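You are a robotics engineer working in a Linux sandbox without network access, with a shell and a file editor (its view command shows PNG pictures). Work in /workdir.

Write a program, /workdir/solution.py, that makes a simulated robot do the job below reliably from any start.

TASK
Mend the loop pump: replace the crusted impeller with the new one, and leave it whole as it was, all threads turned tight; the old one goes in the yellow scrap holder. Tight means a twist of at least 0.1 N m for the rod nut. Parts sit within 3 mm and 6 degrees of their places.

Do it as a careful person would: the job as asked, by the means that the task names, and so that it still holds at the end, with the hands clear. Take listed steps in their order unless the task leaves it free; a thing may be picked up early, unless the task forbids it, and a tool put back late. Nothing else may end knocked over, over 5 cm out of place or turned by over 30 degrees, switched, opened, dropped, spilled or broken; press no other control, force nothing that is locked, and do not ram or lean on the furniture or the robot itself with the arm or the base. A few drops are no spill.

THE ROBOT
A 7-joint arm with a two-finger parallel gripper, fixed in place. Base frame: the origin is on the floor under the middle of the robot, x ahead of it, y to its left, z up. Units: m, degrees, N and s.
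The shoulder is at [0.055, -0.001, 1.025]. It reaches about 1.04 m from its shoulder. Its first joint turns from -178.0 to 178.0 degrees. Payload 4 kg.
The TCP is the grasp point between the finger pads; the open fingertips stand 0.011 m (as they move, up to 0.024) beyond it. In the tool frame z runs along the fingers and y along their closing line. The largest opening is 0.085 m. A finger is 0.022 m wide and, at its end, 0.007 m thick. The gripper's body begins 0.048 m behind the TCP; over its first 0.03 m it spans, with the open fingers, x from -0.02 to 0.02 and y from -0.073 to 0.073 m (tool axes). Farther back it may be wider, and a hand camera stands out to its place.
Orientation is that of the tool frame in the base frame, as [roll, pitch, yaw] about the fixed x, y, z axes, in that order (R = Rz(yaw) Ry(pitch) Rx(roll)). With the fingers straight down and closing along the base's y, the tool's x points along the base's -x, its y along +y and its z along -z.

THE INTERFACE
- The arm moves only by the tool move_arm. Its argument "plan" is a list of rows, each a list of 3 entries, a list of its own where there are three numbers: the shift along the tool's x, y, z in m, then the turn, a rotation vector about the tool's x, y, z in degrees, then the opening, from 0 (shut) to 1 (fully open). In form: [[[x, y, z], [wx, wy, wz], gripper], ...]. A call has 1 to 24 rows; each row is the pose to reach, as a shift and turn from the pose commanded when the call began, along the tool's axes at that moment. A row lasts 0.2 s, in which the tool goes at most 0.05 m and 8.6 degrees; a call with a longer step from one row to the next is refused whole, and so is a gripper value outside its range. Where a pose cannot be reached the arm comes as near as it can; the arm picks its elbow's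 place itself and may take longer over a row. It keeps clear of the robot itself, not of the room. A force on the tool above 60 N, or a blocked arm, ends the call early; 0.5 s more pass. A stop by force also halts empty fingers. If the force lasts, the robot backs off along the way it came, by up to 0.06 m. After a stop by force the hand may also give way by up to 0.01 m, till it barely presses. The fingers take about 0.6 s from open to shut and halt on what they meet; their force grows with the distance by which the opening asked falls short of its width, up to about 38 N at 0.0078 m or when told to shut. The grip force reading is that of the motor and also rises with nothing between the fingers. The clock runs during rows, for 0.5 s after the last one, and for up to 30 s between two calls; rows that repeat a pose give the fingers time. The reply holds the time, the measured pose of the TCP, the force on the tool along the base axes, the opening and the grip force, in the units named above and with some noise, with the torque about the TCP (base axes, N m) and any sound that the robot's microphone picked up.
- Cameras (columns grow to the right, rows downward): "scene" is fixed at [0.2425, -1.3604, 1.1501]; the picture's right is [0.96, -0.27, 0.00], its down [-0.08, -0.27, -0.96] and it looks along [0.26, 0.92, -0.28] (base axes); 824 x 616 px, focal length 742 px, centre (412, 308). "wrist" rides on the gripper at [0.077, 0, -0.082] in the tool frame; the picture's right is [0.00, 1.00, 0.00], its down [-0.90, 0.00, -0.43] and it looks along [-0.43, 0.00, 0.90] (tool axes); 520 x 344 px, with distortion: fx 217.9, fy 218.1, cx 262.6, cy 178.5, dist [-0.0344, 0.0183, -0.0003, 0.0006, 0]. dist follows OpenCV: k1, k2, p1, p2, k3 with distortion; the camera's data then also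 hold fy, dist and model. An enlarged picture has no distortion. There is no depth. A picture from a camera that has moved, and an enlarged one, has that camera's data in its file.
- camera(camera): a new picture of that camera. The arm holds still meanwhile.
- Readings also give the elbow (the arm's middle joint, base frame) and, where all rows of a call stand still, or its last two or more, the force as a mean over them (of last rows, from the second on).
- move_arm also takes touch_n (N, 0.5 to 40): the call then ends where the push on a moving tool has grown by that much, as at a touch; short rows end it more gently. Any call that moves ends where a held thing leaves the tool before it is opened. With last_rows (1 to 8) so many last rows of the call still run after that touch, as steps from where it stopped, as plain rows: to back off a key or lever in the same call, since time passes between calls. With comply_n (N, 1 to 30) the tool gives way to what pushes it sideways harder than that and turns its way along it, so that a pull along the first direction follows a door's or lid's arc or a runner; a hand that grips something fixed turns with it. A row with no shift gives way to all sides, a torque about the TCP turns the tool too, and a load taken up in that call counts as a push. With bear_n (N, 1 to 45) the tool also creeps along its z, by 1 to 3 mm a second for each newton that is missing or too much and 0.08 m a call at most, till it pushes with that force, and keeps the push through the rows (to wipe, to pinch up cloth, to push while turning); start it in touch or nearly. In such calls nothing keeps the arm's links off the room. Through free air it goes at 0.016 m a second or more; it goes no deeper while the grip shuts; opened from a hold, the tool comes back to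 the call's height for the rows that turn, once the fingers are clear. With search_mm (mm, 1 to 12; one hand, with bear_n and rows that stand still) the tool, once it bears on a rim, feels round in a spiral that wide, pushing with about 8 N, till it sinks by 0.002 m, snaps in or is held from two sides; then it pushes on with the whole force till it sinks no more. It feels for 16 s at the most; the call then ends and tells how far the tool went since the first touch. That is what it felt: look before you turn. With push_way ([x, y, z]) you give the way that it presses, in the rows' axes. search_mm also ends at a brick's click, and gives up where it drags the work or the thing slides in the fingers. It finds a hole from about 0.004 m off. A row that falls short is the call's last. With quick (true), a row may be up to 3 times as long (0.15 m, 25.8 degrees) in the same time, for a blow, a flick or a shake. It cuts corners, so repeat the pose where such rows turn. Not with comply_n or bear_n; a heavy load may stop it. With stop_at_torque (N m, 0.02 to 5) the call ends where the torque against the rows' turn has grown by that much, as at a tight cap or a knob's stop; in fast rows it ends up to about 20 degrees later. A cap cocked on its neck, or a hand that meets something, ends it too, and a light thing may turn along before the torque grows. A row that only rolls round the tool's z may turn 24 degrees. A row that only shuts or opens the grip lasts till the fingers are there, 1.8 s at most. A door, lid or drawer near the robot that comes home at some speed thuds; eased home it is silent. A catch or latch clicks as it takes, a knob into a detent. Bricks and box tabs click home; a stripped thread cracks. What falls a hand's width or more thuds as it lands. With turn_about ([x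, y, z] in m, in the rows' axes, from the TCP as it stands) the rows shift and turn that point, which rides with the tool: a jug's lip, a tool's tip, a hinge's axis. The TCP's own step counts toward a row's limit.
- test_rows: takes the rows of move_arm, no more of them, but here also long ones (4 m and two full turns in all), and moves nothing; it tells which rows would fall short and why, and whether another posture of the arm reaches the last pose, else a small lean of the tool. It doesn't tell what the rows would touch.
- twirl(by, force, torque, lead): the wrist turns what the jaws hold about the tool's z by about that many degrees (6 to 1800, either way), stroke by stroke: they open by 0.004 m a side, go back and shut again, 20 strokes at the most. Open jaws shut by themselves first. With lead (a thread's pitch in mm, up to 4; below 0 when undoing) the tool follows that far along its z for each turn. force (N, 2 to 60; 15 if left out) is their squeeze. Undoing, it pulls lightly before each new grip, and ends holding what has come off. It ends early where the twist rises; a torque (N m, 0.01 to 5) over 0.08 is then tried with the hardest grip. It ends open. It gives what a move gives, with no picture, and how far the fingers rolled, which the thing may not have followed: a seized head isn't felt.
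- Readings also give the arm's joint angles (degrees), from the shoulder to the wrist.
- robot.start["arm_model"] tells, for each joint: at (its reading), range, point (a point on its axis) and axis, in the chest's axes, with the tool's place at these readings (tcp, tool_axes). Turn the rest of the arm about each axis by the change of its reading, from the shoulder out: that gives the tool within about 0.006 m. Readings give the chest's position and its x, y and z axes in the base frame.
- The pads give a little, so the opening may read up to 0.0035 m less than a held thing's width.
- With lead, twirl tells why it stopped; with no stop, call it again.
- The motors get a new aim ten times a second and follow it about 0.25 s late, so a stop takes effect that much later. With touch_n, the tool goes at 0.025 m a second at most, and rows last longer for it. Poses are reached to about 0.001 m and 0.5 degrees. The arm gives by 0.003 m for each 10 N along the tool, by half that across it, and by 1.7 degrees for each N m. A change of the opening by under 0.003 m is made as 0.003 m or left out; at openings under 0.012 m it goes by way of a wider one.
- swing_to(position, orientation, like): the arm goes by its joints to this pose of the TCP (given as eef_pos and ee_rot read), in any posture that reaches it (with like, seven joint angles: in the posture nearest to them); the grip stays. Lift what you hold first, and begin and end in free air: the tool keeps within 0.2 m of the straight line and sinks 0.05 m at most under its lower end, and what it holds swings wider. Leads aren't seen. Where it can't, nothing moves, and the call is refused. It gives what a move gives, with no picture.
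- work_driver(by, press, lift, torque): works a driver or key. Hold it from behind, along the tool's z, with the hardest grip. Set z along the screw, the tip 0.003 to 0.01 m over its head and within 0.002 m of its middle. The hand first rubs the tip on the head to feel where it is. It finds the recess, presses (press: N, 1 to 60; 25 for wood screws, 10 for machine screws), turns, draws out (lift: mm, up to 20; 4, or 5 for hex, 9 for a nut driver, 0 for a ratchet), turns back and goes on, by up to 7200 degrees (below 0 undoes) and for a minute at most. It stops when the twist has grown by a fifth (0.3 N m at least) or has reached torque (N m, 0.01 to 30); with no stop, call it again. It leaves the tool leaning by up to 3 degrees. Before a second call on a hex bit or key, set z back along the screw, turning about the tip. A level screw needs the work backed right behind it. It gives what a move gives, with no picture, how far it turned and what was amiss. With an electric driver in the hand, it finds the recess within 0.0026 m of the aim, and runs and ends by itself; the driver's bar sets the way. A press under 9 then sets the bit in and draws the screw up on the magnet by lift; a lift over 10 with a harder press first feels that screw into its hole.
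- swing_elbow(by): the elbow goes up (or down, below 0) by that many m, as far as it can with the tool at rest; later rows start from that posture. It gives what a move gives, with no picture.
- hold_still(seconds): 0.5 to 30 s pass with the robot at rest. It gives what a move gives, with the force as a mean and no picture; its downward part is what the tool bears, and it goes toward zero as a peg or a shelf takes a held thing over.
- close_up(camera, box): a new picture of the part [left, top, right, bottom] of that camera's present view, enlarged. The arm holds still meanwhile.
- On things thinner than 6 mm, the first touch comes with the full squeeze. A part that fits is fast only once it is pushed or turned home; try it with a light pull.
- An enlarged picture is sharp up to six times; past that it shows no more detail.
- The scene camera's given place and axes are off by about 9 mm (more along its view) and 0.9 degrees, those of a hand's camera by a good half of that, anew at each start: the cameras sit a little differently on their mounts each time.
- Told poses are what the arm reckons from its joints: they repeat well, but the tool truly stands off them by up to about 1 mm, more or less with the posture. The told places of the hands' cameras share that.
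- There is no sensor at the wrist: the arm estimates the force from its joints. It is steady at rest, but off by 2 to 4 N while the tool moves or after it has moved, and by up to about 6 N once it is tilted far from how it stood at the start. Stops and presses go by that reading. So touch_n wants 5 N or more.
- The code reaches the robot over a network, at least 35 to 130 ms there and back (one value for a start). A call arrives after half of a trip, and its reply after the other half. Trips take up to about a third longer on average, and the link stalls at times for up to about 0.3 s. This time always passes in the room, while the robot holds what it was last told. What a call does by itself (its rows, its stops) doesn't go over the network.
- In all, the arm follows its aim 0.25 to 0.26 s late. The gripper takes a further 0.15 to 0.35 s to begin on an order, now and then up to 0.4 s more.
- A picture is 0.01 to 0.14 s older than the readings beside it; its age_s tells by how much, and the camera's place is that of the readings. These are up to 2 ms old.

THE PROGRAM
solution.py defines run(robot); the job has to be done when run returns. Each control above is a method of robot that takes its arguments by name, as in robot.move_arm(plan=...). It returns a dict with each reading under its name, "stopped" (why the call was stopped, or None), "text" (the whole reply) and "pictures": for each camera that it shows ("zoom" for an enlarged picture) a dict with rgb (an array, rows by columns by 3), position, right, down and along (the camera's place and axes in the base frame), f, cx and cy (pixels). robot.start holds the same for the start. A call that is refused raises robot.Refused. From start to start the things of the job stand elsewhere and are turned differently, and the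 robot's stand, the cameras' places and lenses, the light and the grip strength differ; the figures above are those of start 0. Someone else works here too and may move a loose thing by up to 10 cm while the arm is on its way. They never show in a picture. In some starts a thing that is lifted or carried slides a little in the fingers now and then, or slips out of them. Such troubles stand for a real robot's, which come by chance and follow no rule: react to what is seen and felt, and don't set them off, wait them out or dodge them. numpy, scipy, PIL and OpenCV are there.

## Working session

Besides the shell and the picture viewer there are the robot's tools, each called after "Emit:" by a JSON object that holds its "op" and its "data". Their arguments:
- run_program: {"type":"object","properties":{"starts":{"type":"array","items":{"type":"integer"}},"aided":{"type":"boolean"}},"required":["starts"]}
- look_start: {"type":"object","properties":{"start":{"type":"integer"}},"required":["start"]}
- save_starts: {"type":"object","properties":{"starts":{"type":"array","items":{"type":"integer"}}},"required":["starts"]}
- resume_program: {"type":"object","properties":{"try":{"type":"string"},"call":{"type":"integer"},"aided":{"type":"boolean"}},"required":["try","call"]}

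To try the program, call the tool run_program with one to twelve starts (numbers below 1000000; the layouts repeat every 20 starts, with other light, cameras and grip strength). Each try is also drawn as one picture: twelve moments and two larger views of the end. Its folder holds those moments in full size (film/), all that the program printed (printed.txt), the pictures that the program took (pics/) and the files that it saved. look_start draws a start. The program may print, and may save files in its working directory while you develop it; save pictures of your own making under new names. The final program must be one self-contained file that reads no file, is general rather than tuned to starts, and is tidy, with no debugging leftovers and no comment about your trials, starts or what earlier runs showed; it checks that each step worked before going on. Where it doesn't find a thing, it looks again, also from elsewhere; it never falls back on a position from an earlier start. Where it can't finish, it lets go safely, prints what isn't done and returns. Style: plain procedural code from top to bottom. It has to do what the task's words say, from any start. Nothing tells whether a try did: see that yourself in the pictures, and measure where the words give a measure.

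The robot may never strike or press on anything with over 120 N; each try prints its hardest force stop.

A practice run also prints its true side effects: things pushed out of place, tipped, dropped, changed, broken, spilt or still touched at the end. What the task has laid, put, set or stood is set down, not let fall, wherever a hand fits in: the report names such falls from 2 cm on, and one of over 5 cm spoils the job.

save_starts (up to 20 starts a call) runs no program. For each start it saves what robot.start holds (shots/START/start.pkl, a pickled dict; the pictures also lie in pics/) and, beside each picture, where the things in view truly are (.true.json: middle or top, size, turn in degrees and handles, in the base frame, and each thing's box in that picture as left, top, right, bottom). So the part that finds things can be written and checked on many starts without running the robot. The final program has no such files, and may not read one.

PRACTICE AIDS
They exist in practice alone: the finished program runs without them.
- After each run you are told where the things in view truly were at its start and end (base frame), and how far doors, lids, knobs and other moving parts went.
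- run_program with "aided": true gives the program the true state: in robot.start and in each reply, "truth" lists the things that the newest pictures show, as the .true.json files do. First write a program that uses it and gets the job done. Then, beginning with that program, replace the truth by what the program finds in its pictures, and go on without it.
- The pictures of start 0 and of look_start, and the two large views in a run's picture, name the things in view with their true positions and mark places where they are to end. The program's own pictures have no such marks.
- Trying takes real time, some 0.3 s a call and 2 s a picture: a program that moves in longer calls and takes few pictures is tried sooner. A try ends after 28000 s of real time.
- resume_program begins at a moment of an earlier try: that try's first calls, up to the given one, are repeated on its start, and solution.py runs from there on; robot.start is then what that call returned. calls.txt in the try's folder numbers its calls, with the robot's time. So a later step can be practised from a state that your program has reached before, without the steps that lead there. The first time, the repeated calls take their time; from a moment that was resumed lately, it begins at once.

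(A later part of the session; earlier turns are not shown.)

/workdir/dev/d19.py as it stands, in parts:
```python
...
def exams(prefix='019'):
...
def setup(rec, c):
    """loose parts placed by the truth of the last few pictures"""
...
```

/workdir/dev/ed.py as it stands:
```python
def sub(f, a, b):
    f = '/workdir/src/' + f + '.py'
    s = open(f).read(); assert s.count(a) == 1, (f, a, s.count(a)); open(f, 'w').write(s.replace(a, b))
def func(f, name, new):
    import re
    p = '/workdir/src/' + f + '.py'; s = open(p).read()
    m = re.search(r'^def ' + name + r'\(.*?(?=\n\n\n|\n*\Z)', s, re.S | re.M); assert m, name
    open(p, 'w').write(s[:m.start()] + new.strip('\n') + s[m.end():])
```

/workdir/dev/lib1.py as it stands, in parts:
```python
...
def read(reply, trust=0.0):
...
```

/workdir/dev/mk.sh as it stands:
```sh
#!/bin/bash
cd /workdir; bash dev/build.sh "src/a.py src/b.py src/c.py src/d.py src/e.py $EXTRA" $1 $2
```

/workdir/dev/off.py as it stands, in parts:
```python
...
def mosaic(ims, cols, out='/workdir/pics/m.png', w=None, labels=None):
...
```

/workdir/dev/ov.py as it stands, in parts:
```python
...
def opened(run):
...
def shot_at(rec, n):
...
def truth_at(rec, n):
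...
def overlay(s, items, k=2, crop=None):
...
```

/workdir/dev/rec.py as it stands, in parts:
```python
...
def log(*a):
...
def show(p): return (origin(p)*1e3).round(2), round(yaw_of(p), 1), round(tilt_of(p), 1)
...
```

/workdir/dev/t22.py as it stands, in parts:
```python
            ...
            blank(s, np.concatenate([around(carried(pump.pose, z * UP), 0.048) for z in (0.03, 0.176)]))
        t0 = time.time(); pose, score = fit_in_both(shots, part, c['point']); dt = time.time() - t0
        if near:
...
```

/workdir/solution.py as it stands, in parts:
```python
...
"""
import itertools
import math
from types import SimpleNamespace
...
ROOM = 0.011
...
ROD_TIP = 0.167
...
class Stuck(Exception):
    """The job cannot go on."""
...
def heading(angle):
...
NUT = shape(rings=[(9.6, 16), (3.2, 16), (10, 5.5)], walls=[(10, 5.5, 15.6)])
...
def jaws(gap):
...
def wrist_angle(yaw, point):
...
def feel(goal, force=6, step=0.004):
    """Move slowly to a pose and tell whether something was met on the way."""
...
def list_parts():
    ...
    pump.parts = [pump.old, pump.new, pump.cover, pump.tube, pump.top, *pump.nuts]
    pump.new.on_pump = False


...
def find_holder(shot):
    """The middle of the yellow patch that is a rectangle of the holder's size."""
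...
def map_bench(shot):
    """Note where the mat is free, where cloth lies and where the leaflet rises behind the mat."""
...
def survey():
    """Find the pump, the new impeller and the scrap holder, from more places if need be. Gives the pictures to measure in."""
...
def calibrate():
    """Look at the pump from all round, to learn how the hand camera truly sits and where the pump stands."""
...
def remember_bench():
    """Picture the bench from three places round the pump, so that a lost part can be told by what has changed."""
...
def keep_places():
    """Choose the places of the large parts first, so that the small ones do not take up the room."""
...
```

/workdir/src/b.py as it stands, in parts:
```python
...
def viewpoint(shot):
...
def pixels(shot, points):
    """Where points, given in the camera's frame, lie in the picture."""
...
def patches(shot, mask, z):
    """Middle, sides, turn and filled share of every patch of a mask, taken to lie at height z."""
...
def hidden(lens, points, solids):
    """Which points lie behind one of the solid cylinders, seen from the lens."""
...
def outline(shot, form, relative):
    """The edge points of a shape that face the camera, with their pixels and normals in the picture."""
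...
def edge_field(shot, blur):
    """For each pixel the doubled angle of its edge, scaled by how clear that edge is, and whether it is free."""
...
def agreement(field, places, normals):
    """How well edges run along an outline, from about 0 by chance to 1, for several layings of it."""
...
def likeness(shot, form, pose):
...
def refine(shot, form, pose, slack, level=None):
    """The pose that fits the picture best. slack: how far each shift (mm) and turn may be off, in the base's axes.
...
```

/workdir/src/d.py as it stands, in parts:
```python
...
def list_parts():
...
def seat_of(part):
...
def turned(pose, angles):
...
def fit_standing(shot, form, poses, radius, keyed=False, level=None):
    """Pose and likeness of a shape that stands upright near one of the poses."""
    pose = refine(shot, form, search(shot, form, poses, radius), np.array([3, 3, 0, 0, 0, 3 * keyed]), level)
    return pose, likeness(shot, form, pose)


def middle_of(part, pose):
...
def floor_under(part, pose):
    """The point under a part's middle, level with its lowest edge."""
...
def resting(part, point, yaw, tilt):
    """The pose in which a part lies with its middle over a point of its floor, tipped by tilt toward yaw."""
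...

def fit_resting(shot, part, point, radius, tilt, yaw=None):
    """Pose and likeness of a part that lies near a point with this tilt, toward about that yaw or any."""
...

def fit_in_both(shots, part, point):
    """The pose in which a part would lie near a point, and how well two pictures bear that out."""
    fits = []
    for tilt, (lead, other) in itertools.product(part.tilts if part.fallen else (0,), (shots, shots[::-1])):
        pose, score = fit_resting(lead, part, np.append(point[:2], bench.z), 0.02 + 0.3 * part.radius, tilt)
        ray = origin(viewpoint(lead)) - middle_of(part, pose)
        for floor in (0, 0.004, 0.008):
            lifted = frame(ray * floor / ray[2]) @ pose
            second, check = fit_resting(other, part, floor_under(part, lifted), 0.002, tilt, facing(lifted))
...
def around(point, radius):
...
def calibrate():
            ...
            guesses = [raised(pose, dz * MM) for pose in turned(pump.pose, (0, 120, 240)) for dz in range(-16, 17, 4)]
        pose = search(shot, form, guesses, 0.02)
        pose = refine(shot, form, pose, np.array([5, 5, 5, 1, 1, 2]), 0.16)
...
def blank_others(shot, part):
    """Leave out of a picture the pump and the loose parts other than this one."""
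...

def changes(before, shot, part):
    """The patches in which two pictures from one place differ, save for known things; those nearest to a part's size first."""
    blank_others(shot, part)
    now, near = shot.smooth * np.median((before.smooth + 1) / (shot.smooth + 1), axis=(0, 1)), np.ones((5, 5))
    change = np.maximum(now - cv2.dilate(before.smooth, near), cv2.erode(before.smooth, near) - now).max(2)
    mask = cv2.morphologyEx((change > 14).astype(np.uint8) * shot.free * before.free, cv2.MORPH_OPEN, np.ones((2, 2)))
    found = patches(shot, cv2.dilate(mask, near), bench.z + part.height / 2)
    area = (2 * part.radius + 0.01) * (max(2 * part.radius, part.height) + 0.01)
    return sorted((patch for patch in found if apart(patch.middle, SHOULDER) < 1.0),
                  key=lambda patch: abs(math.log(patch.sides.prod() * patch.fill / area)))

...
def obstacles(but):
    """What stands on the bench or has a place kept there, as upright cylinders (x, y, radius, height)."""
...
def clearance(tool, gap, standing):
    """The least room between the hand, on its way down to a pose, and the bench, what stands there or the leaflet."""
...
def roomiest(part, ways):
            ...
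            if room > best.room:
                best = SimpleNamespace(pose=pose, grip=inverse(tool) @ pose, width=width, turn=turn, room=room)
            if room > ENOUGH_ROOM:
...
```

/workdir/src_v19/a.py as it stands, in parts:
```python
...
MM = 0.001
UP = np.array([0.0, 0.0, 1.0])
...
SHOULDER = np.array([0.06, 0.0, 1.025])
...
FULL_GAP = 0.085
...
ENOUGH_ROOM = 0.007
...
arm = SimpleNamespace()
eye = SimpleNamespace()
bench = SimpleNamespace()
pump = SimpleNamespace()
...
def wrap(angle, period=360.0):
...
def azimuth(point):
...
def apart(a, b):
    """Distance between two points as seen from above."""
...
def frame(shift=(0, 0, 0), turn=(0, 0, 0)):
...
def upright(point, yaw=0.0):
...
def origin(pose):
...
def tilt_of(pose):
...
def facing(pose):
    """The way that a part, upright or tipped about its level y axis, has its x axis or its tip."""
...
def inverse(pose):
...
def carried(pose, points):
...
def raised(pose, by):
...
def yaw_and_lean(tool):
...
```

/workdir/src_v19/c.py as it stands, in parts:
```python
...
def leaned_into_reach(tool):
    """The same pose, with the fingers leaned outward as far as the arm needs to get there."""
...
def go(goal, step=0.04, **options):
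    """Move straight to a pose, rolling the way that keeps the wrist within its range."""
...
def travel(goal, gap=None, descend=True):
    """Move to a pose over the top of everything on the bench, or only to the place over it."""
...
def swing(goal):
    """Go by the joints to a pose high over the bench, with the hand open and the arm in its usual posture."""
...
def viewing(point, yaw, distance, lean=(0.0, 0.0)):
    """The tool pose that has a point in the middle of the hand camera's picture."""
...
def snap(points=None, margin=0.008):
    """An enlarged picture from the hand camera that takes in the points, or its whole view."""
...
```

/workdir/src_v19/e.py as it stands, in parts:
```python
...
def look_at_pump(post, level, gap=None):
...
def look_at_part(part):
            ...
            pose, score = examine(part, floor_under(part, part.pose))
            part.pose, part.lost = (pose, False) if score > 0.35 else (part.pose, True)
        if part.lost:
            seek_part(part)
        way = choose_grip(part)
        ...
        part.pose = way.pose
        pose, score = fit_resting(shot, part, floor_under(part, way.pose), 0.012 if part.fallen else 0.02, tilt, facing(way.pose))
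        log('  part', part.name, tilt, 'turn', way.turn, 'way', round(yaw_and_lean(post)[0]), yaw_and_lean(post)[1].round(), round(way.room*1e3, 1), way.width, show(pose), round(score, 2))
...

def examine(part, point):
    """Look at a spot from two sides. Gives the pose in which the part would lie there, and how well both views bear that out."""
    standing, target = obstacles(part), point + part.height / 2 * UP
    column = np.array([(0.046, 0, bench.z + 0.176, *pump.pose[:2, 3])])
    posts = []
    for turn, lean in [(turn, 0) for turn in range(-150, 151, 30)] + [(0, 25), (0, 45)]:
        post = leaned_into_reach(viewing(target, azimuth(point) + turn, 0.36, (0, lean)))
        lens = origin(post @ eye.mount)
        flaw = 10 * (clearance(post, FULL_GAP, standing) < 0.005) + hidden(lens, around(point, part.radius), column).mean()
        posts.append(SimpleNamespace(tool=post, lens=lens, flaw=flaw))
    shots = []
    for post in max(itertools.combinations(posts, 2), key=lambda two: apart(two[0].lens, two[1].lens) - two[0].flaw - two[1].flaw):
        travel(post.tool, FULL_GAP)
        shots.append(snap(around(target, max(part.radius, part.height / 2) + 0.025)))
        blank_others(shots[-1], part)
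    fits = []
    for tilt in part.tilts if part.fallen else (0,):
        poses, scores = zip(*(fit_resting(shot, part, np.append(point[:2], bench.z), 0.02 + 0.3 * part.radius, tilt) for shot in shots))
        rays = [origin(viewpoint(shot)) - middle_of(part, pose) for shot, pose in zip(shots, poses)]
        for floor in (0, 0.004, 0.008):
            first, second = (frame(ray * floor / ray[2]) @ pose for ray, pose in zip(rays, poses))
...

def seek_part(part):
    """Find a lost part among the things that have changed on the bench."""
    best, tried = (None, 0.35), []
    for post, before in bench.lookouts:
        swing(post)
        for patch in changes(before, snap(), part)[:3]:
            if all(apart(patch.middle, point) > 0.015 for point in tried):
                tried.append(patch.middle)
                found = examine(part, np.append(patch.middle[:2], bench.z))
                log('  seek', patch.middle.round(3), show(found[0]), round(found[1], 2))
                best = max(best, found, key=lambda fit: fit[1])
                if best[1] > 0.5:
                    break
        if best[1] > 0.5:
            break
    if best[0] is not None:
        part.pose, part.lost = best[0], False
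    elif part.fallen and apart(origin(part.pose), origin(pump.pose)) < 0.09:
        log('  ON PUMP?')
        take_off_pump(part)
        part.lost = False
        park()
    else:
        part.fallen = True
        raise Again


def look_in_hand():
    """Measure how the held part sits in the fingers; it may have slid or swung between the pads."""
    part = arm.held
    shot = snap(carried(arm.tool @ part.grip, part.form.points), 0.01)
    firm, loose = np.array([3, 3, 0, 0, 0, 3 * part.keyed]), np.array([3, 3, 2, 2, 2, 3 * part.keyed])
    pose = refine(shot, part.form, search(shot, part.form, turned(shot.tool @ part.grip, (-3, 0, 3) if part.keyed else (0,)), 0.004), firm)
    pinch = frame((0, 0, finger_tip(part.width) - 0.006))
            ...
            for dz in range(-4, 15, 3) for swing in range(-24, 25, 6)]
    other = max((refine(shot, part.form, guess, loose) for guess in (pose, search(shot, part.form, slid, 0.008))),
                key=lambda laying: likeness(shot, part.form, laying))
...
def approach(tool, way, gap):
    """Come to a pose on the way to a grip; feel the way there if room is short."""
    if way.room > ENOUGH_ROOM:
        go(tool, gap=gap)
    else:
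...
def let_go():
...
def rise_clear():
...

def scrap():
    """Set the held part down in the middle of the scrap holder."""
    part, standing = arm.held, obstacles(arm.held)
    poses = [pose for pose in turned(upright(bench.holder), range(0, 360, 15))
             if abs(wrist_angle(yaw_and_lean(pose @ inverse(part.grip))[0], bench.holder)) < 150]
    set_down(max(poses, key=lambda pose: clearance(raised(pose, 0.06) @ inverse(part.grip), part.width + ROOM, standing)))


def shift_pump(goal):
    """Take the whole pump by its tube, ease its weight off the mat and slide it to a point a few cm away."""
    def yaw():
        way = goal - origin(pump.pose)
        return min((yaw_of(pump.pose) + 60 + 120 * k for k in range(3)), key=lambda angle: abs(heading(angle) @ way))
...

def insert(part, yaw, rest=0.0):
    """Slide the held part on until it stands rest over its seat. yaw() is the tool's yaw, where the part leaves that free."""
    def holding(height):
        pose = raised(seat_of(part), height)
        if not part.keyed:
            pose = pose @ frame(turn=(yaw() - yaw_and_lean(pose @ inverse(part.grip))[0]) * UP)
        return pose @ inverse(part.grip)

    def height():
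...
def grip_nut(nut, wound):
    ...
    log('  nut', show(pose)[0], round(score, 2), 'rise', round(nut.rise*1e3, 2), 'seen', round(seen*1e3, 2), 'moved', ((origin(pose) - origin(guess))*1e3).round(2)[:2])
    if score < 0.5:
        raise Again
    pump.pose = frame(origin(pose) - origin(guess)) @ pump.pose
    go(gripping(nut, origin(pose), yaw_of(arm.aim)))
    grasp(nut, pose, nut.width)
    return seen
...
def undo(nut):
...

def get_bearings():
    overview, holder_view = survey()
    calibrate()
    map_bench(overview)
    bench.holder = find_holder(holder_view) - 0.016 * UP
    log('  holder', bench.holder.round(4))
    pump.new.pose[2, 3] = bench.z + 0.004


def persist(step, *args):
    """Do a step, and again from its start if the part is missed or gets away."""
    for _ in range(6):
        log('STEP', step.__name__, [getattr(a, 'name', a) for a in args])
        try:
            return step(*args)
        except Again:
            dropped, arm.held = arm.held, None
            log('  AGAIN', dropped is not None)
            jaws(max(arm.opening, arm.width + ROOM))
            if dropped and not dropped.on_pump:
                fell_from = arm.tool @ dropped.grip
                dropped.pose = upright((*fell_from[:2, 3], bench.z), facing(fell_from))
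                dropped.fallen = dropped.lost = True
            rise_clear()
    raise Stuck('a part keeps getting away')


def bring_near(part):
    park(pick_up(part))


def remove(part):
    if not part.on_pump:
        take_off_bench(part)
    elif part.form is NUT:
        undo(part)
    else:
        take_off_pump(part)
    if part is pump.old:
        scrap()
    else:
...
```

```bash
cd /workdir/dev; cat > p.py <<'E'
from ed import *
func('b', 'search', '''
def search(shots, form, poses, radius):
    """The laying of a shape that suits the pictures best, at any of these poses shifted sideways by up to radius."""
    cameras = [inverse(viewpoint(shot)) for shot in shots]
    scale = shots[0].f / (cameras[0] @ poses[0])[2, 3]
    step = max(1.5 / scale, radius / 45 * len(poses) ** 0.25)
    fields = [edge_field(shot, max(1.2, step * scale)) for shot in shots]
    grid = np.arange(-math.floor(radius / step), math.floor(radius / step) + 1) * step
    shifts = np.array([(x, y, 0) for x in grid for y in grid if math.hypot(x, y) <= radius])
    best = (-np.inf, poses[0])
    for pose in poses:
        scores = 0
        for shot, to_camera, field in zip(shots, cameras, fields):
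            points, _, normals = outline(shot, form, to_camera @ pose)
            places = pixels(shot, carried(to_camera @ pose, points)[None] + (shifts @ to_camera[:3, :3].T)[:, None])
            scores += agreement(field, places, normals)
        if scores.max() > best[0]:
            best = (scores.max(), frame(shifts[scores.argmax()]) @ pose)
    return best[1]
''')
func('d', 'fit_resting', '''
def fit_resting(shots, part, point, radius, tilt, yaw=None):
    """Pose and likeness of a part that lies near a point with this tilt, toward about that yaw or any."""
    form, step = part.loose_form if part.fallen else part.form, 0.3 / max(2 * part.radius, part.height)
    period = 360 if tilt % 180 else 120 * part.keyed
    yaws = [facing(part.pose)] if not period else yaw + step * np.arange(-2, 3) if yaw is not None \\
        else facing(part.pose) + np.arange(-period / 2, period / 2, step)
    guess = search(shots, form, [resting(part, point, angle, tilt) for angle in yaws], radius)
    poses = [refine(shot, form, guess, np.array([3, 3, 0, 0, 0, step * (period > 0)])) for shot in shots]
    discord = apart(middle_of(part, poses[0]), middle_of(part, poses[-1]))
    return poses[0], np.mean([likeness(shot, form, pose) for shot, pose in zip(shots, poses)]) - 15 * discord
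''')
func('d', 'fit_in_both', '''
def fit_in_both(shots, part, point):
    fits = []
    for tilt, floor in itertools.product(part.tilts if part.fallen else (0,), (0, 0.004, 0.008)):
        pose, score = fit_resting(shots, part, np.append(point[:2], bench.z + floor), 0.02 + 0.3 * part.radius, tilt)
        fits.append((pose, score - 5 * floor))
    return max(fits, key=lambda fit: fit[1])
''')
sub('d', 'refine(shot, form, search(shot, form, poses, radius)', 'refine(shot, form, search([shot], form, poses, radius)')
sub('d', 'pose = search(shot, form, guesses, 0.02)', 'pose = search([shot], form, guesses, 0.02)')
sub('e', 'search(shot, part.form, turned(', 'search([shot], part.form, turned(')
sub('e', 'search(shot, part.form, slid', 'search([shot], part.form, slid')
sub('e', 'fit_resting(shot, part, floor_under(part, way.pose)', 'fit_resting([shot], part, floor_under(part, way.pose)')
E
python3 p.py; (OMP_NUM_THREADS=1 python3 t22.py 0 > o0.txt 2>&1 &) ; OMP_NUM_THREADS=1 python3 t22.py 1 > o1.txt 2>&1; sleep 30; cat o0.txt o1.txt | cut -c1-150
```

```text
1 67 new impel T 0 -> 0 err 2 floor 4 face 0 0.83 (old 0.81) 6s
1 283 rod nut T 0 -> 0 err 2 floor 0 face 0 0.68 (old 0.67) 4s
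1 306 rod nut T 180 -> 180 err 2 floor 0 face 0 0.61 (old 0.6) 5s
1 neg ube0.23 ube0.15 ube0.14 ube0.26 ube0.18 ube0.12 ube0.25 ube0.39 ube0.13 ube0.17 ube0.24 ube0.36 ube0.29 ube0.10 ube0.27 ube0.31
11 68 new impel T 0 -> 0 err 1 floor 4 face 0 0.83 (old 0.82) 8s
11 229 rod nut T 0 -> 0 err 1 floor 0 face 0 0.69 (old 0.68) 5s
11 432 reservoir T 0 -> 0 err 1 floor 0 face 0 0.61 (old 0.6) 5s
11 504 crusted i T 90 -> 90 err 2 floor 0 face 176 0.43 (old 0.19) 5s
11 568 crusted i T 90 -> 90 err 0 floor 0 face 174 0.72 (old -0.11) 5s
11 619 crusted i T 90 -> 90 err 2 floor 0 face 176 0.44 (old 0.19) 8s
11 neg ube0.27 ube0.15 ube0.19 ube0.16 ube0.19 ube0.26 ube0.24 ler0.25 ler0.33 ler0.33 ler0.29 ler0.19 ler0.25 ler0.33
4 222 rod nut T 0 -> 0 err 1 floor 0 face 0 0.60 (old 0.59) 7s
4 255 rod nut T 0 -> 0 err 1 floor 0 face 0 0.60 (old 0.59) 5s
4 285 rod nut T 0 -> 0 err 1 floor 0 face 0 0.68 (old 0.15) 4s
4 neg nut0.26 nut0.12 nut0.27 nut0.26
8 77 new impel T 0 -> 0 err 2 floor 4 face 0 0.80 (old 0.78) 7s
8 294 rod nut T 90 -> 90 err 2 floor 0 face -91 0.65 (old 0.58) 4s
8 neg
10 72 new impel T 0 -> 0 err 1 floor 4 face 0 0.81 (old 0.79) 6s
10 169 rod nut T 0 -> 0 err 1 floor 0 face 0 0.65 (old 0.64) 4s
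10 372 rod nut T 0 -> 0 err 1 floor 0 face 0 0.75 (old -0.09) 4s
10 551 rod nut T 0 -> 0 err 2 floor 0 face 0 0.63 (old 0.06) 5s
10 neg nut0.13 nut0.20 nut0.23 nut0.18 nut0.23
2 283 reservoir T 5 -> 0 err 9 floor 0 face 46 0.67 (old 0.67) 13s
2 306 reservoir T 5 -> 0 err 9 floor 0 face 45 0.66 (old 0.65) 13s
2 456 reservoir T 0 -> 0 err 1 floor 0 face 0 0.56 (old 0.55) 5s
2 666 crusted i T 0 -> 0 err 1 floor 0 face 0 0.77 (old 0.77) 6s
2 705 new impel T 138 -> 138 err 0 floor 0 face -28 0.82 (old 0.56) 5s
2 736 new impel T 138 -> 138 err 0 floor 0 face -28 0.81 (old 0.55) 4s
2 neg ube0.28 ube0.20 ube0.34 ube0.29 ube0.13 ube0.24 ube0.15 ube0.27 ver0.29 ver0.17 ver0.43 ver0.25 ver0.34 ver0.21 ler0.35 ler0.35 ler0.20 ler0.23 
6 68 new impel T 0 -> 0 err 1 floor 4 face 0 0.83 (old 0.83) 5s
6 411 reservoir T 0 -> 0 err 1 floor 0 face 0 0.61 (old 0.6) 6s
6 509 crusted i T 139 -> 138 err 1 floor 0 face 42 0.79 (old 0.51) 5s
6 552 crusted i T 139 -> 138 err 1 floor 0 face 38 0.78 (old 0.77) 6s
6 592 crusted i T 138 -> 138 err 1 floor 0 face -91 0.75 (old 0.39) 5s
6 660 crusted i T 138 -> 138 err 1 floor 0 face -90 0.79 (old 0.79) 5s
6 742 pump cove T 0 -> 0 err 1 floor 0 face 0 0.85 (old 0.85) 5s
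6 784 reservoir T 90 -> 90 err 1 floor 0 face 166 0.64 (old 0.6) 6s
6 906 rod nut T 90 -> 90 err 0 floor 0 face -35 0.64 (old 0.48) 4s
6 936 rod nut T 0 -> 0 err 1 floor 0 face 0 0.69 (old 0.1) 4s
6 1080 rod nut T 90 -> 90 err 1 floor 0 face 126 0.64 (old 0.61) 5s
6 1230 rod nut T 0 -> 0 err 1 floor 0 face 0 0.69 (old 0.68) 7s
6 neg ube0.23 ube0.35 ube0.32 ube0.07 ube0.21 ube0.14 ler0.53 ler0.32 ler0.27 ler0.53 ler0.25 ler0.30 ler0.26 nut0.21 nut0.40 nut0.20 nut0.14 nut0.18
9 neg ube0.18 ube0.31 ube0.25 ube0.27 ube0.14 ube0.11 ube0.18 ube0.27
```

```bash
cd /workdir/dev; cat > t23.py <<'E'
from d19 import *
for run, cs in exams():
    if not run.endswith('11'): continue
    rec = opened(run)
    for c in cs:
        if c['ups'][1] not in (504, 568, 619): continue
        list_parts(); part = setup(rec, c)
        shots = [shot_at(rec, n) for n in c['ups']]
        print(c['point'], truth_at(rec, c['ups'][1])[c['name']][0]['centre'])
        for r in (0.026, 0.035):
            pose, score = fit_resting(shots, part, np.append(c['point'][:2], bench.z), r, 90)
            p2, s2 = fit_resting(shots, part, floor_under(part, pose), 0.006, 90, facing(pose))
            print(r, middle_of(part, pose).round(3), round(facing(pose)), round(score, 2), [round(likeness(s, part.loose_form, pose), 2) for s in shots], round(s2, 2))
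E
python3 t23.py
```

```text
[0.612 0.148 0.75 ] [0.602, 0.141, 0.758]
0.026 [0.604 0.141 0.76 ] 176 0.43 [0.27, 0.43] 0.73
0.035 [0.604 0.141 0.76 ] 176 0.43 [0.27, 0.43] 0.73
[0.614 0.15  0.75 ] [0.602, 0.141, 0.758]
0.026 [0.602 0.141 0.76 ] 174 0.72 [0.7, 0.48] 0.72
0.035 [0.603 0.141 0.76 ] 173 0.45 [0.15, 0.67] 0.72
[0.612 0.148 0.75 ] [0.602, 0.141, 0.758]
0.026 [0.604 0.141 0.76 ] 176 0.44 [0.29, 0.39] 0.72
0.035 [0.604 0.14  0.76 ] 172 0.47 [0.2, 0.47] 0.72
```

```bash
cd /workdir/dev; cat > p.py <<'E'
from ed import *
func('d', 'fit_resting', '''
def fit_resting(shots, part, point, radius, tilt, yaw=None):
    """Pose and likeness of a part that lies near a point with this tilt, toward about that yaw or any."""
    form, step = part.loose_form if part.fallen else part.form, 0.3 / max(2 * part.radius, part.height)
    period = 360 if tilt % 180 else 120 * part.keyed
    yaw, turns = (facing(part.pose), np.arange(-period / 2, period / 2, step)) if yaw is None else (yaw, step * np.arange(-2, 3))
    for turns, radius in ((turns, radius), (step / 2 * np.arange(-2, 3), 0.005)):
        guess = search(shots, form, [resting(part, point, yaw + turn, tilt) for turn in (turns if period else [0])], radius)
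        point, yaw = floor_under(part, guess), facing(guess)
    poses = [refine(shot, form, guess, np.array([3, 3, 0, 0, 0, step * (period > 0)])) for shot in shots]
    discord = apart(middle_of(part, poses[0]), middle_of(part, poses[-1]))
    return poses[0], np.mean([likeness(shot, form, pose) for shot, pose in zip(shots, poses)]) - 15 * discord
''')
func('d', 'fit_in_both', '''
def fit_on_bench(shots, part, point):
    """The best of the ways in which a part can lie near a point: on the bench, in a tray or on the pump's plate."""
    fits = []
    for tilt, floor in itertools.product(part.tilts if part.fallen else (0,), (0, 0.004, 0.008)):
        pose, score = fit_resting(shots, part, np.append(point[:2], bench.z + floor), 0.022 + 0.3 * part.radius, tilt)
        fits.append((pose, score - 5 * floor))
    return max(fits, key=lambda fit: fit[1])


def fit_on_pump(shots, part):
    """The best of the ways in which a part can lie once it has fallen back: on its seat or, the tube, out between two rods."""
    perches = [raised(seat_of(part), height) for height in (0, part.entry / 2, part.entry)]
    if part is pump.tube:
        perches += [pose @ frame((0.0225, 0, 0.08), (0, 32, 0)) for pose in turned(pump.pose, (60, 180, 300))]
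    return max((fit_resting(shots, part, floor_under(part, pose), 0.005, round(tilt_of(pose)), facing(pose)) for pose in perches),
               key=lambda fit: fit[1])
''')
E
python3 p.py; sed -i 's/fit_in_both/fit_on_bench/' t22.py; cat > t24.py <<'E'
from d19 import *
import sys
for d in sorted(glob.glob('/workdir/runs/019_*')):
    run = os.path.basename(d); rec = None; name = None; flag = False; pp = None; last = None; k = 0
    for l in open(d + '/log.txt'):
        w = l.split()
        if not w: continue
        if w[0] == 'STEP' and "['" in l: name = l.split("'")[1]
        elif l[0] == '#' and w[1] == 'close_up': last = int(w[0][1:])
        elif w[0] == 'ON': flag = True
        elif l.startswith('  pump ('):
            v = [float(x) for x in re.findall(r'-?\d+\.\d*', l)]
            if flag and k < 4 or name in ('pump cover', 'crusted impeller', 'reservoir tube') and run[-2:] in ('t6', '11'):
                rec = rec or opened(run); pump.pose = upright(np.array(v[:3])*MM, v[3]); s = shot_at(rec, last)
                if arm.gap < 0.07: continue
                k += flag; out = []
                for part in (pump.top, pump.tube, pump.cover, pump.old, pump.nuts[0]):
                    part.fallen = True; part.pose = pump.pose
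                    pose, score = fit_on_pump([s], part)
                    out.append(f'{part.name[-4:]} {score:.2f}/{tilt_of(pose):.0f}')
                    if tilt_of(pose) > 20 and score > 0.4: out.append(str(middle_of(part, pose).round(3)))
                print(run[9:], last, name, flag, *out)
            flag = False
E
python3 t24.py
```

```text
1 469 reservoir tube True  top 0.14/0 tube 0.36/0 over 0.75/0 ller 0.35/0  nut 0.11/0
1 539 reservoir tube True  top 0.14/0 tube 0.35/0 over 0.75/0 ller 0.34/0  nut 0.10/0
1 610 reservoir tube True  top 0.13/0 tube 0.35/0 over 0.74/0 ller 0.34/0  nut 0.10/0
1 688 reservoir tube True  top 0.12/0 tube 0.35/0 over 0.73/0 ller 0.33/0  nut 0.11/0
11 325 reservoir tube False  top 0.15/0 tube 0.83/0 over 0.78/0 ller 0.45/0  nut 0.21/0
11 399 reservoir tube True  top 0.20/0 tube 0.83/0 over 0.76/0 ller 0.40/0  nut 0.20/0
11 450 pump cover False  top 0.08/0 tube 0.41/0 over 0.91/0 ller 0.52/0  nut 0.10/0
11 466 crusted impeller False  top 0.06/0 tube 0.46/0 over 0.87/0 ller 0.86/0  nut 0.08/0
2 422 reservoir tube True  top 0.16/0 tube 0.74/0 over 0.65/0 ller 0.35/0  nut 0.30/0
2 542 pump cover True  top 0.10/0 tube 0.48/0 over 0.87/0 ller 0.47/0  nut 0.10/0
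2 631 crusted impeller True  top 0.09/0 tube 0.43/0 over 0.82/0 ller 0.88/0  nut 0.16/0
6 302 reservoir tube False  top 0.17/0 tube 0.73/0 over 0.90/0 ller 0.45/0  nut 0.22/0
6 377 reservoir tube True  top 0.16/0 tube 0.70/0 over 0.89/0 ller 0.47/0  nut 0.22/0
6 445 pump cover False  top 0.08/0 tube 0.43/0 over 0.90/0 ller 0.51/0  nut 0.19/0
6 461 crusted impeller False  top 0.05/0 tube 0.49/0 over 0.90/0 ller 0.87/0  nut 0.13/0
9 372 reservoir tube True  top 0.11/0 tube 0.39/0 over 0.66/0 ller 0.25/0  nut 0.08/0
9 453 reservoir tube True  top 0.11/0 tube 0.38/0 over 0.66/0 ller 0.24/0  nut 0.21/0
9 532 reservoir tube True  top 0.12/0 tube 0.39/0 over 0.66/0 ller 0.23/0  nut 0.08/0
9 610 reservoir tube True  top 0.11/0 tube 0.39/0 over 0.66/0 ller 0.27/0  nut 0.10/0
```

```bash
cd /workdir/dev; cat > t25.py <<'E'
from d19 import *
ims = []
for run, n in (('019_start1', 469), ('019_start9', 372)):
    rec = opened(run); last = None
    for l in open(f'/workdir/runs/{run}/log.txt'):
        if l[0] == '#': last = int(l.split()[0][1:])
        if last == n and l.startswith('  pump ('): v = [float(x) for x in re.findall(r'-?\d+\.\d*', l)]
    pump.pose = upright(np.array(v[:3])*MM, v[3]); s = shot_at(rec, n); part = pump.tube; part.fallen = True; part.pose = pump.pose
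    t = truth_at(rec, n)['reservoir tube'][0]; c = carried(inverse(pump.pose), t['centre'])
    print(c.round(4), np.hypot(*c[:2]), np.degrees(np.arctan2(c[1], c[0])), t['tilt'], t)
    for pose in [pose @ frame((0.0225, 0, 0.08), (0, 32, 0)) for pose in turned(pump.pose, (60, 180, 300))]:
        if apart(middle_of(part, pose), t['centre']) < 0.02:
            p, sc = fit_resting([s], part, floor_under(part, pose), 0.005, 32, facing(pose))
            q = refine(s, part.loose_form, pose, np.array([3, 3, 3, 4, 4, 0.]))
            print(sc, likeness(s, part.loose_form, pose), likeness(s, part.loose_form, q), tilt_of(q))
            ims += [overlay(s, [(part.loose_form, p)], 1), overlay(s, [(part.loose_form, q)], 1)]
mosaic(ims, 2)
E
python3 t25.py
```

```text
[-0.0243 -0.0338  0.1096] 0.04168573976793497 -125.71560640929397 32 {'name': 'reservoir tube', 'centre': [0.392, -0.393, 0.849], 'size': [0.056, 0.056, 0.07], 'yaw': -177.0, 'tilt': 32, 'foot_top_z': [0.799, 0.9]}
[ 0.04   -0.0063  0.1102] 0.04053159261613102 -8.942495526078885 32 {'name': 'reservoir tube', 'centre': [0.555, -0.436, 0.85], 'size': [0.056, 0.056, 0.07], 'yaw': -82.0, 'tilt': 32, 'foot_top_z': [0.802, 0.898]}Traceback (most recent call last):
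  File "/workdir/dev/t25.py", line 17, in <module>
    mosaic(ims, 2)
    ~~~~~~^^^^^^^^
  File "/workdir/dev/off.py", line 15, in mosaic
    H = max(i.shape[0] for i in ims); W = max(i.shape[1] for i in ims)
ValueError: max() iterable argument is empty
```

```bash
cd /workdir/dev; cat > p.py <<'E'
from ed import *
import re
s = open('/workdir/src/d.py').read()
s = re.sub(r'def fit_on_pump\(.*?\n\n\n', '', s, flags=re.S, count=1)
open('/workdir/src/d.py', 'w').write(s)
func('d', 'changes', '''
def changes(before, shot, part):
    """The patches in which two pictures from one place differ, save for known things."""
    blank_others(shot, part)
    now, near = shot.smooth * np.median((before.smooth + 1) / (shot.smooth + 1), axis=(0, 1)), np.ones((5, 5))
    change = np.maximum(now - cv2.dilate(before.smooth, near), cv2.erode(before.smooth, near) - now).max(2)
    mask = cv2.morphologyEx((change > 14).astype(np.uint8) * shot.free * before.free, cv2.MORPH_OPEN, np.ones((2, 2)))
    return [patch for patch in patches(shot, cv2.dilate(mask, near), bench.z + part.height / 2)
            if apart(patch.middle, SHOULDER) < 0.97 and patch.middle[0] < np.polyval(bench.back, patch.middle[1]) + 0.06]
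''')
func('e', 'examine', '''
def examine(part, point):
    """Look at a spot from two sides. Gives the pose in which the part would lie there, and how well both views bear that out."""
    standing, target = obstacles(part), point + part.height / 2 * UP
    column = np.array([(0.046, 0, bench.z + 0.176, *pump.pose[:2, 3])])
    posts = []
    for turn, lean in [(turn, 0) for turn in range(-150, 151, 30)] + [(0, 25), (-30, 45), (30, 45)]:
        post = leaned_into_reach(viewing(target, azimuth(point) + turn, 0.38, (0, lean)))
        if clearance(post, FULL_GAP, standing) > 0.02 and tilt_of(post) > 125:
            lens = origin(post @ eye.mount)
            posts.append(SimpleNamespace(tool=post, lens=lens, hidden=hidden(lens, around(point, part.radius), column).mean()))
    if len(posts) < 2:
        return None, 0.0
    shots = []
    for post in max(itertools.combinations(posts, 2), key=lambda two: apart(two[0].lens, two[1].lens) - two[0].hidden - two[1].hidden):
        travel(post.tool, FULL_GAP)
        shots.append(snap(around(target, max(part.radius, part.height / 2) + 0.025)))
        blank_others(shots[-1], part)
    return fit_on_bench(shots, part, point)
''')
func('e', 'seek_part', '''
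def seek_part(part):
    """Find a lost part among the things that have changed on the bench, trying those of its size first."""
    spots, area = [], (2 * part.radius + 0.01) * (max(2 * part.radius, part.height) + 0.01)
    for post, before in bench.lookouts:
        swing(post)
        spots += changes(before, snap(), part)
    best, tried = (None, 0.44), []
    for spot in sorted(spots, key=lambda patch: abs(math.log(patch.sides.prod() * patch.fill / area))):
        if best[1] < 0.54 and len(tried) < 9 and all(apart(spot.middle, point) > 0.02 for point in tried):
            tried.append(spot.middle)
            found = examine(part, np.append(spot.middle[:2], bench.z))
            log('  seek', spot.middle.round(3), found[0] is not None and show(found[0]), round(found[1], 2))
            best = max(best, found, key=lambda fit: fit[1])
    if best[0] is not None:
        part.pose, part.lost = best[0], False
    elif part.fallen and apart(origin(part.pose), origin(pump.pose)) < 0.09:
        log('  ON PUMP?')
        take_off_pump(part)
        part.lost = False
        park()
    else:
        part.fallen = True
        raise Again


def mislay(part, last_pose):
    """Note that a part has fallen from a pose and has to be looked for."""
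    part.pose = upright((*last_pose[:2, 3], bench.z), facing(last_pose))
    part.on_pump, part.fallen, part.lost = False, True, True
''')
sub('e', "part.pose, part.lost = (pose, False) if score > 0.35 else (part.pose, True)", "part.pose, part.lost = (pose, False) if score > 0.44 else (part.pose, True)")
sub('e', '''                fell_from = arm.tool @ dropped.grip
                dropped.pose = upright((*fell_from[:2, 3], bench.z), facing(fell_from))
                dropped.fallen = dropped.lost = True
''', '''                mislay(dropped, arm.tool @ dropped.grip)
''')
sub('e', '''    if score < 0.5:
        raise Again
    pump.pose = frame(origin(pose)''', '''    if score < 0.5:
        if not nut.caught:
            mislay(nut, guess)
        raise Again
    pump.pose = frame(origin(pose)''')
sub('e', '''        if not part.keyed:
            pose = pose @ frame(turn=(yaw() - yaw_and_lean(pose @ inverse(part.grip))[0]) * UP)
        return pose @ inverse(part.grip)
''', '''        turn = wrap(yaw() - yaw_and_lean(pose @ inverse(part.grip))[0])
        return pose @ frame(turn=(120 * round(turn / 120) if part.keyed else turn) * UP) @ inverse(part.grip)
''')
sub('e', "def insert(part, yaw, rest=0.0):\n    \"\"\"Slide the held part on until it stands rest over its seat. yaw() is the tool's yaw, where the part leaves that free.\"\"\"",
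 "def insert(part, yaw, rest=0.0):\n    \"\"\"Slide the held part on until it stands rest over its seat, with the tool as near to the yaw() as the part allows.\"\"\"")
sub('e', '''    if way.room > ENOUGH_ROOM:
        go(tool, gap=gap)''', '''    if way.room > ENOUGH_ROOM and not way.strange:
        go(tool, gap=gap)''')
sub('e', '"""Come to a pose on the way to a grip; feel the way there if room is short."""', '"""Come to a pose on the way to a grip; feel the way there if room is short or the part has fallen."""')
sub('d', "width=width, turn=turn, room=room)", "width=width, turn=turn, room=room, strange=part.fallen)")
E
python3 p.py; grep -n "between_rods" /workdir/src/e.py
```

```text
188:def between_rods():
209:    grip_on_pump(part, between_rods)
323:    insert(part, between_rods)
507:    look_at_pump(lambda: over_pump(pump.top, between_rods()), ROD_TIP, FULL_GAP)
```

```bash
cd /workdir/dev; cat > p.py <<'E'
from ed import *
sub('e', '''        return pose @ frame(turn=(120 * round(turn / 120) if part.keyed else turn) * UP) @ inverse(part.grip)
''', '''        if part.keyed:
            turn = 120 * round(turn / 120) if abs(wrist_angle(yaw() - turn, origin(pose))) > 150 else 0
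        return pose @ frame(turn=turn * UP) @ inverse(part.grip)
''')
sub('e', "with the tool as near to the yaw() as the part allows.", "with the tool at the yaw() where the part leaves that free.")
func('e', 'scrap', '''
def scrap():
    """Set the held part down in the middle of the scrap holder, and see that it stands there."""
    part, standing = arm.held, obstacles(arm.held)
    poses = [pose for pose in turned(upright(bench.holder), range(0, 360, 15))
             if abs(wrist_angle(yaw_and_lean(pose @ inverse(part.grip))[0], bench.holder)) < 150]
    set_down(max(poses, key=lambda pose: clearance(raised(pose, 0.06) @ inverse(part.grip), part.width + ROOM, standing)))
    pose, score = examine(part, bench.holder)
    log('  scrap', pose is not None and show(pose), round(score, 2))
    if pose is not None and score < 0.44:
        raise Again
''')
s = open('/workdir/src/e.py').read()
s = s[:s.index('def get_bearings():')] + '''def get_bearings():
    overview, holder_view = survey()
    calibrate()
    map_bench(overview)
    bench.holder = find_holder(holder_view) - 0.016 * UP
    log('  holder', bench.holder.round(4))
    pump.new.pose[2, 3] = bench.z + 0.004


def make_ready():
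    """Draw the pump a little nearer if its far nut is at the end of the arm's reach, and plan where its parts will stand."""
    too_far = max(apart(origin(seat_of(nut)), SHOULDER) for nut in pump.nuts) - 0.672
    if too_far > 0.004:
        pump.way_back = too_far * heading(azimuth(origin(pump.pose)))
        shift_pump(origin(pump.pose) - pump.way_back)
    keep_places()
    remember_bench()


def bring_near(part):
    park(pick_up(part))


def remove(part):
    if not part.on_pump:
        take_off_bench(part)
    elif part.form is NUT:
        undo(part)
    else:
        take_off_pump(part)
    if part is pump.old:
        scrap()
    else:
        park()


def finish():
    """Put the pump back where it stood, look it over and draw the hand away."""
    if pump.way_back is not None:
        shift_pump(origin(pump.pose) + pump.way_back)
        pump.way_back = None
    look_at_pump(lambda: over_pump(pump.top, between_rods()), ROD_TIP, FULL_GAP)
    go(raised(arm.aim, 0.08))


def persist(step, *args):
    """Do a step, and again from its start if the part is missed or gets away."""
    for _ in range(6):
        log('STEP', step.__name__, [getattr(a, 'name', a) for a in args])
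        try:
            return step(*args)
        except Again:
            dropped, arm.held = arm.held, None
            log('  AGAIN', dropped is not None)
            jaws(max(arm.opening, arm.width + ROOM))
            if dropped and not dropped.on_pump:
                mislay(dropped, arm.tool @ dropped.grip)
            rise_clear()
    raise Stuck('six tries at it came to nothing')


def let_go_safely():
    """Put down what the hand holds, on a free spot or else right where it is, and draw the hand clear."""
    with contextlib.suppress(Stuck, Again, arm.robot.Refused):
        if arm.held and not arm.held.on_pump:
            park()
    with contextlib.suppress(Again):
        if arm.held:
            feel(raised(arm.aim, bench.z - arm.aim[2, 3]))
    if arm.held:
        let_go()
    rise_clear()


def run(robot):
    prepare(robot)
    steps = [('find the things', get_bearings), ('make ready', make_ready), ('fetch the new impeller', bring_near, pump.new)]
    steps += [(f'take off the {part.name}', remove, part) for part in (*pump.nuts, pump.top, pump.tube, pump.cover, pump.old)]
    steps += [(f'fit the {part.name}', install, part) for part in (pump.new, pump.cover, pump.tube, pump.top)]
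    steps += [(f'run down the {nut.name}', do_up, nut) for nut in pump.nuts[::-1]]
    steps += [(f'tighten the {nut.name}', tighten, nut) for nut in pump.nuts[::-1]]
    steps += [('look the pump over in its place', finish)]
    for done, (_, *step) in enumerate(steps):
        try:
            persist(*step)
        except (Stuck, robot.Refused) as trouble:
            log('GAVE UP Stuck:', _tb.format_exc()[-600:])
            print(f'Stopped: {trouble}. Not done:', '; '.join(name for name, *_ in steps[done:]))
            let_go_safely()
            return
    print('The new impeller is in, the pump is whole and tight, and the old impeller is in the scrap holder.')
'''
open('/workdir/src/e.py', 'w').write(s)
sub('a', 'import itertools\n', 'import contextlib\nimport itertools\n')
sub('d', '''    pump.new.on_pump = False
''', '''    pump.new.on_pump, pump.way_back = False, None
''')
E
python3 p.py; cd ..; bash dev/mk.sh; python3 -c "import ast;ast.parse(open('solution.py').read())"; grep -c DROPPED solution.py
```

```text
0
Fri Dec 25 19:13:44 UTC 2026
```

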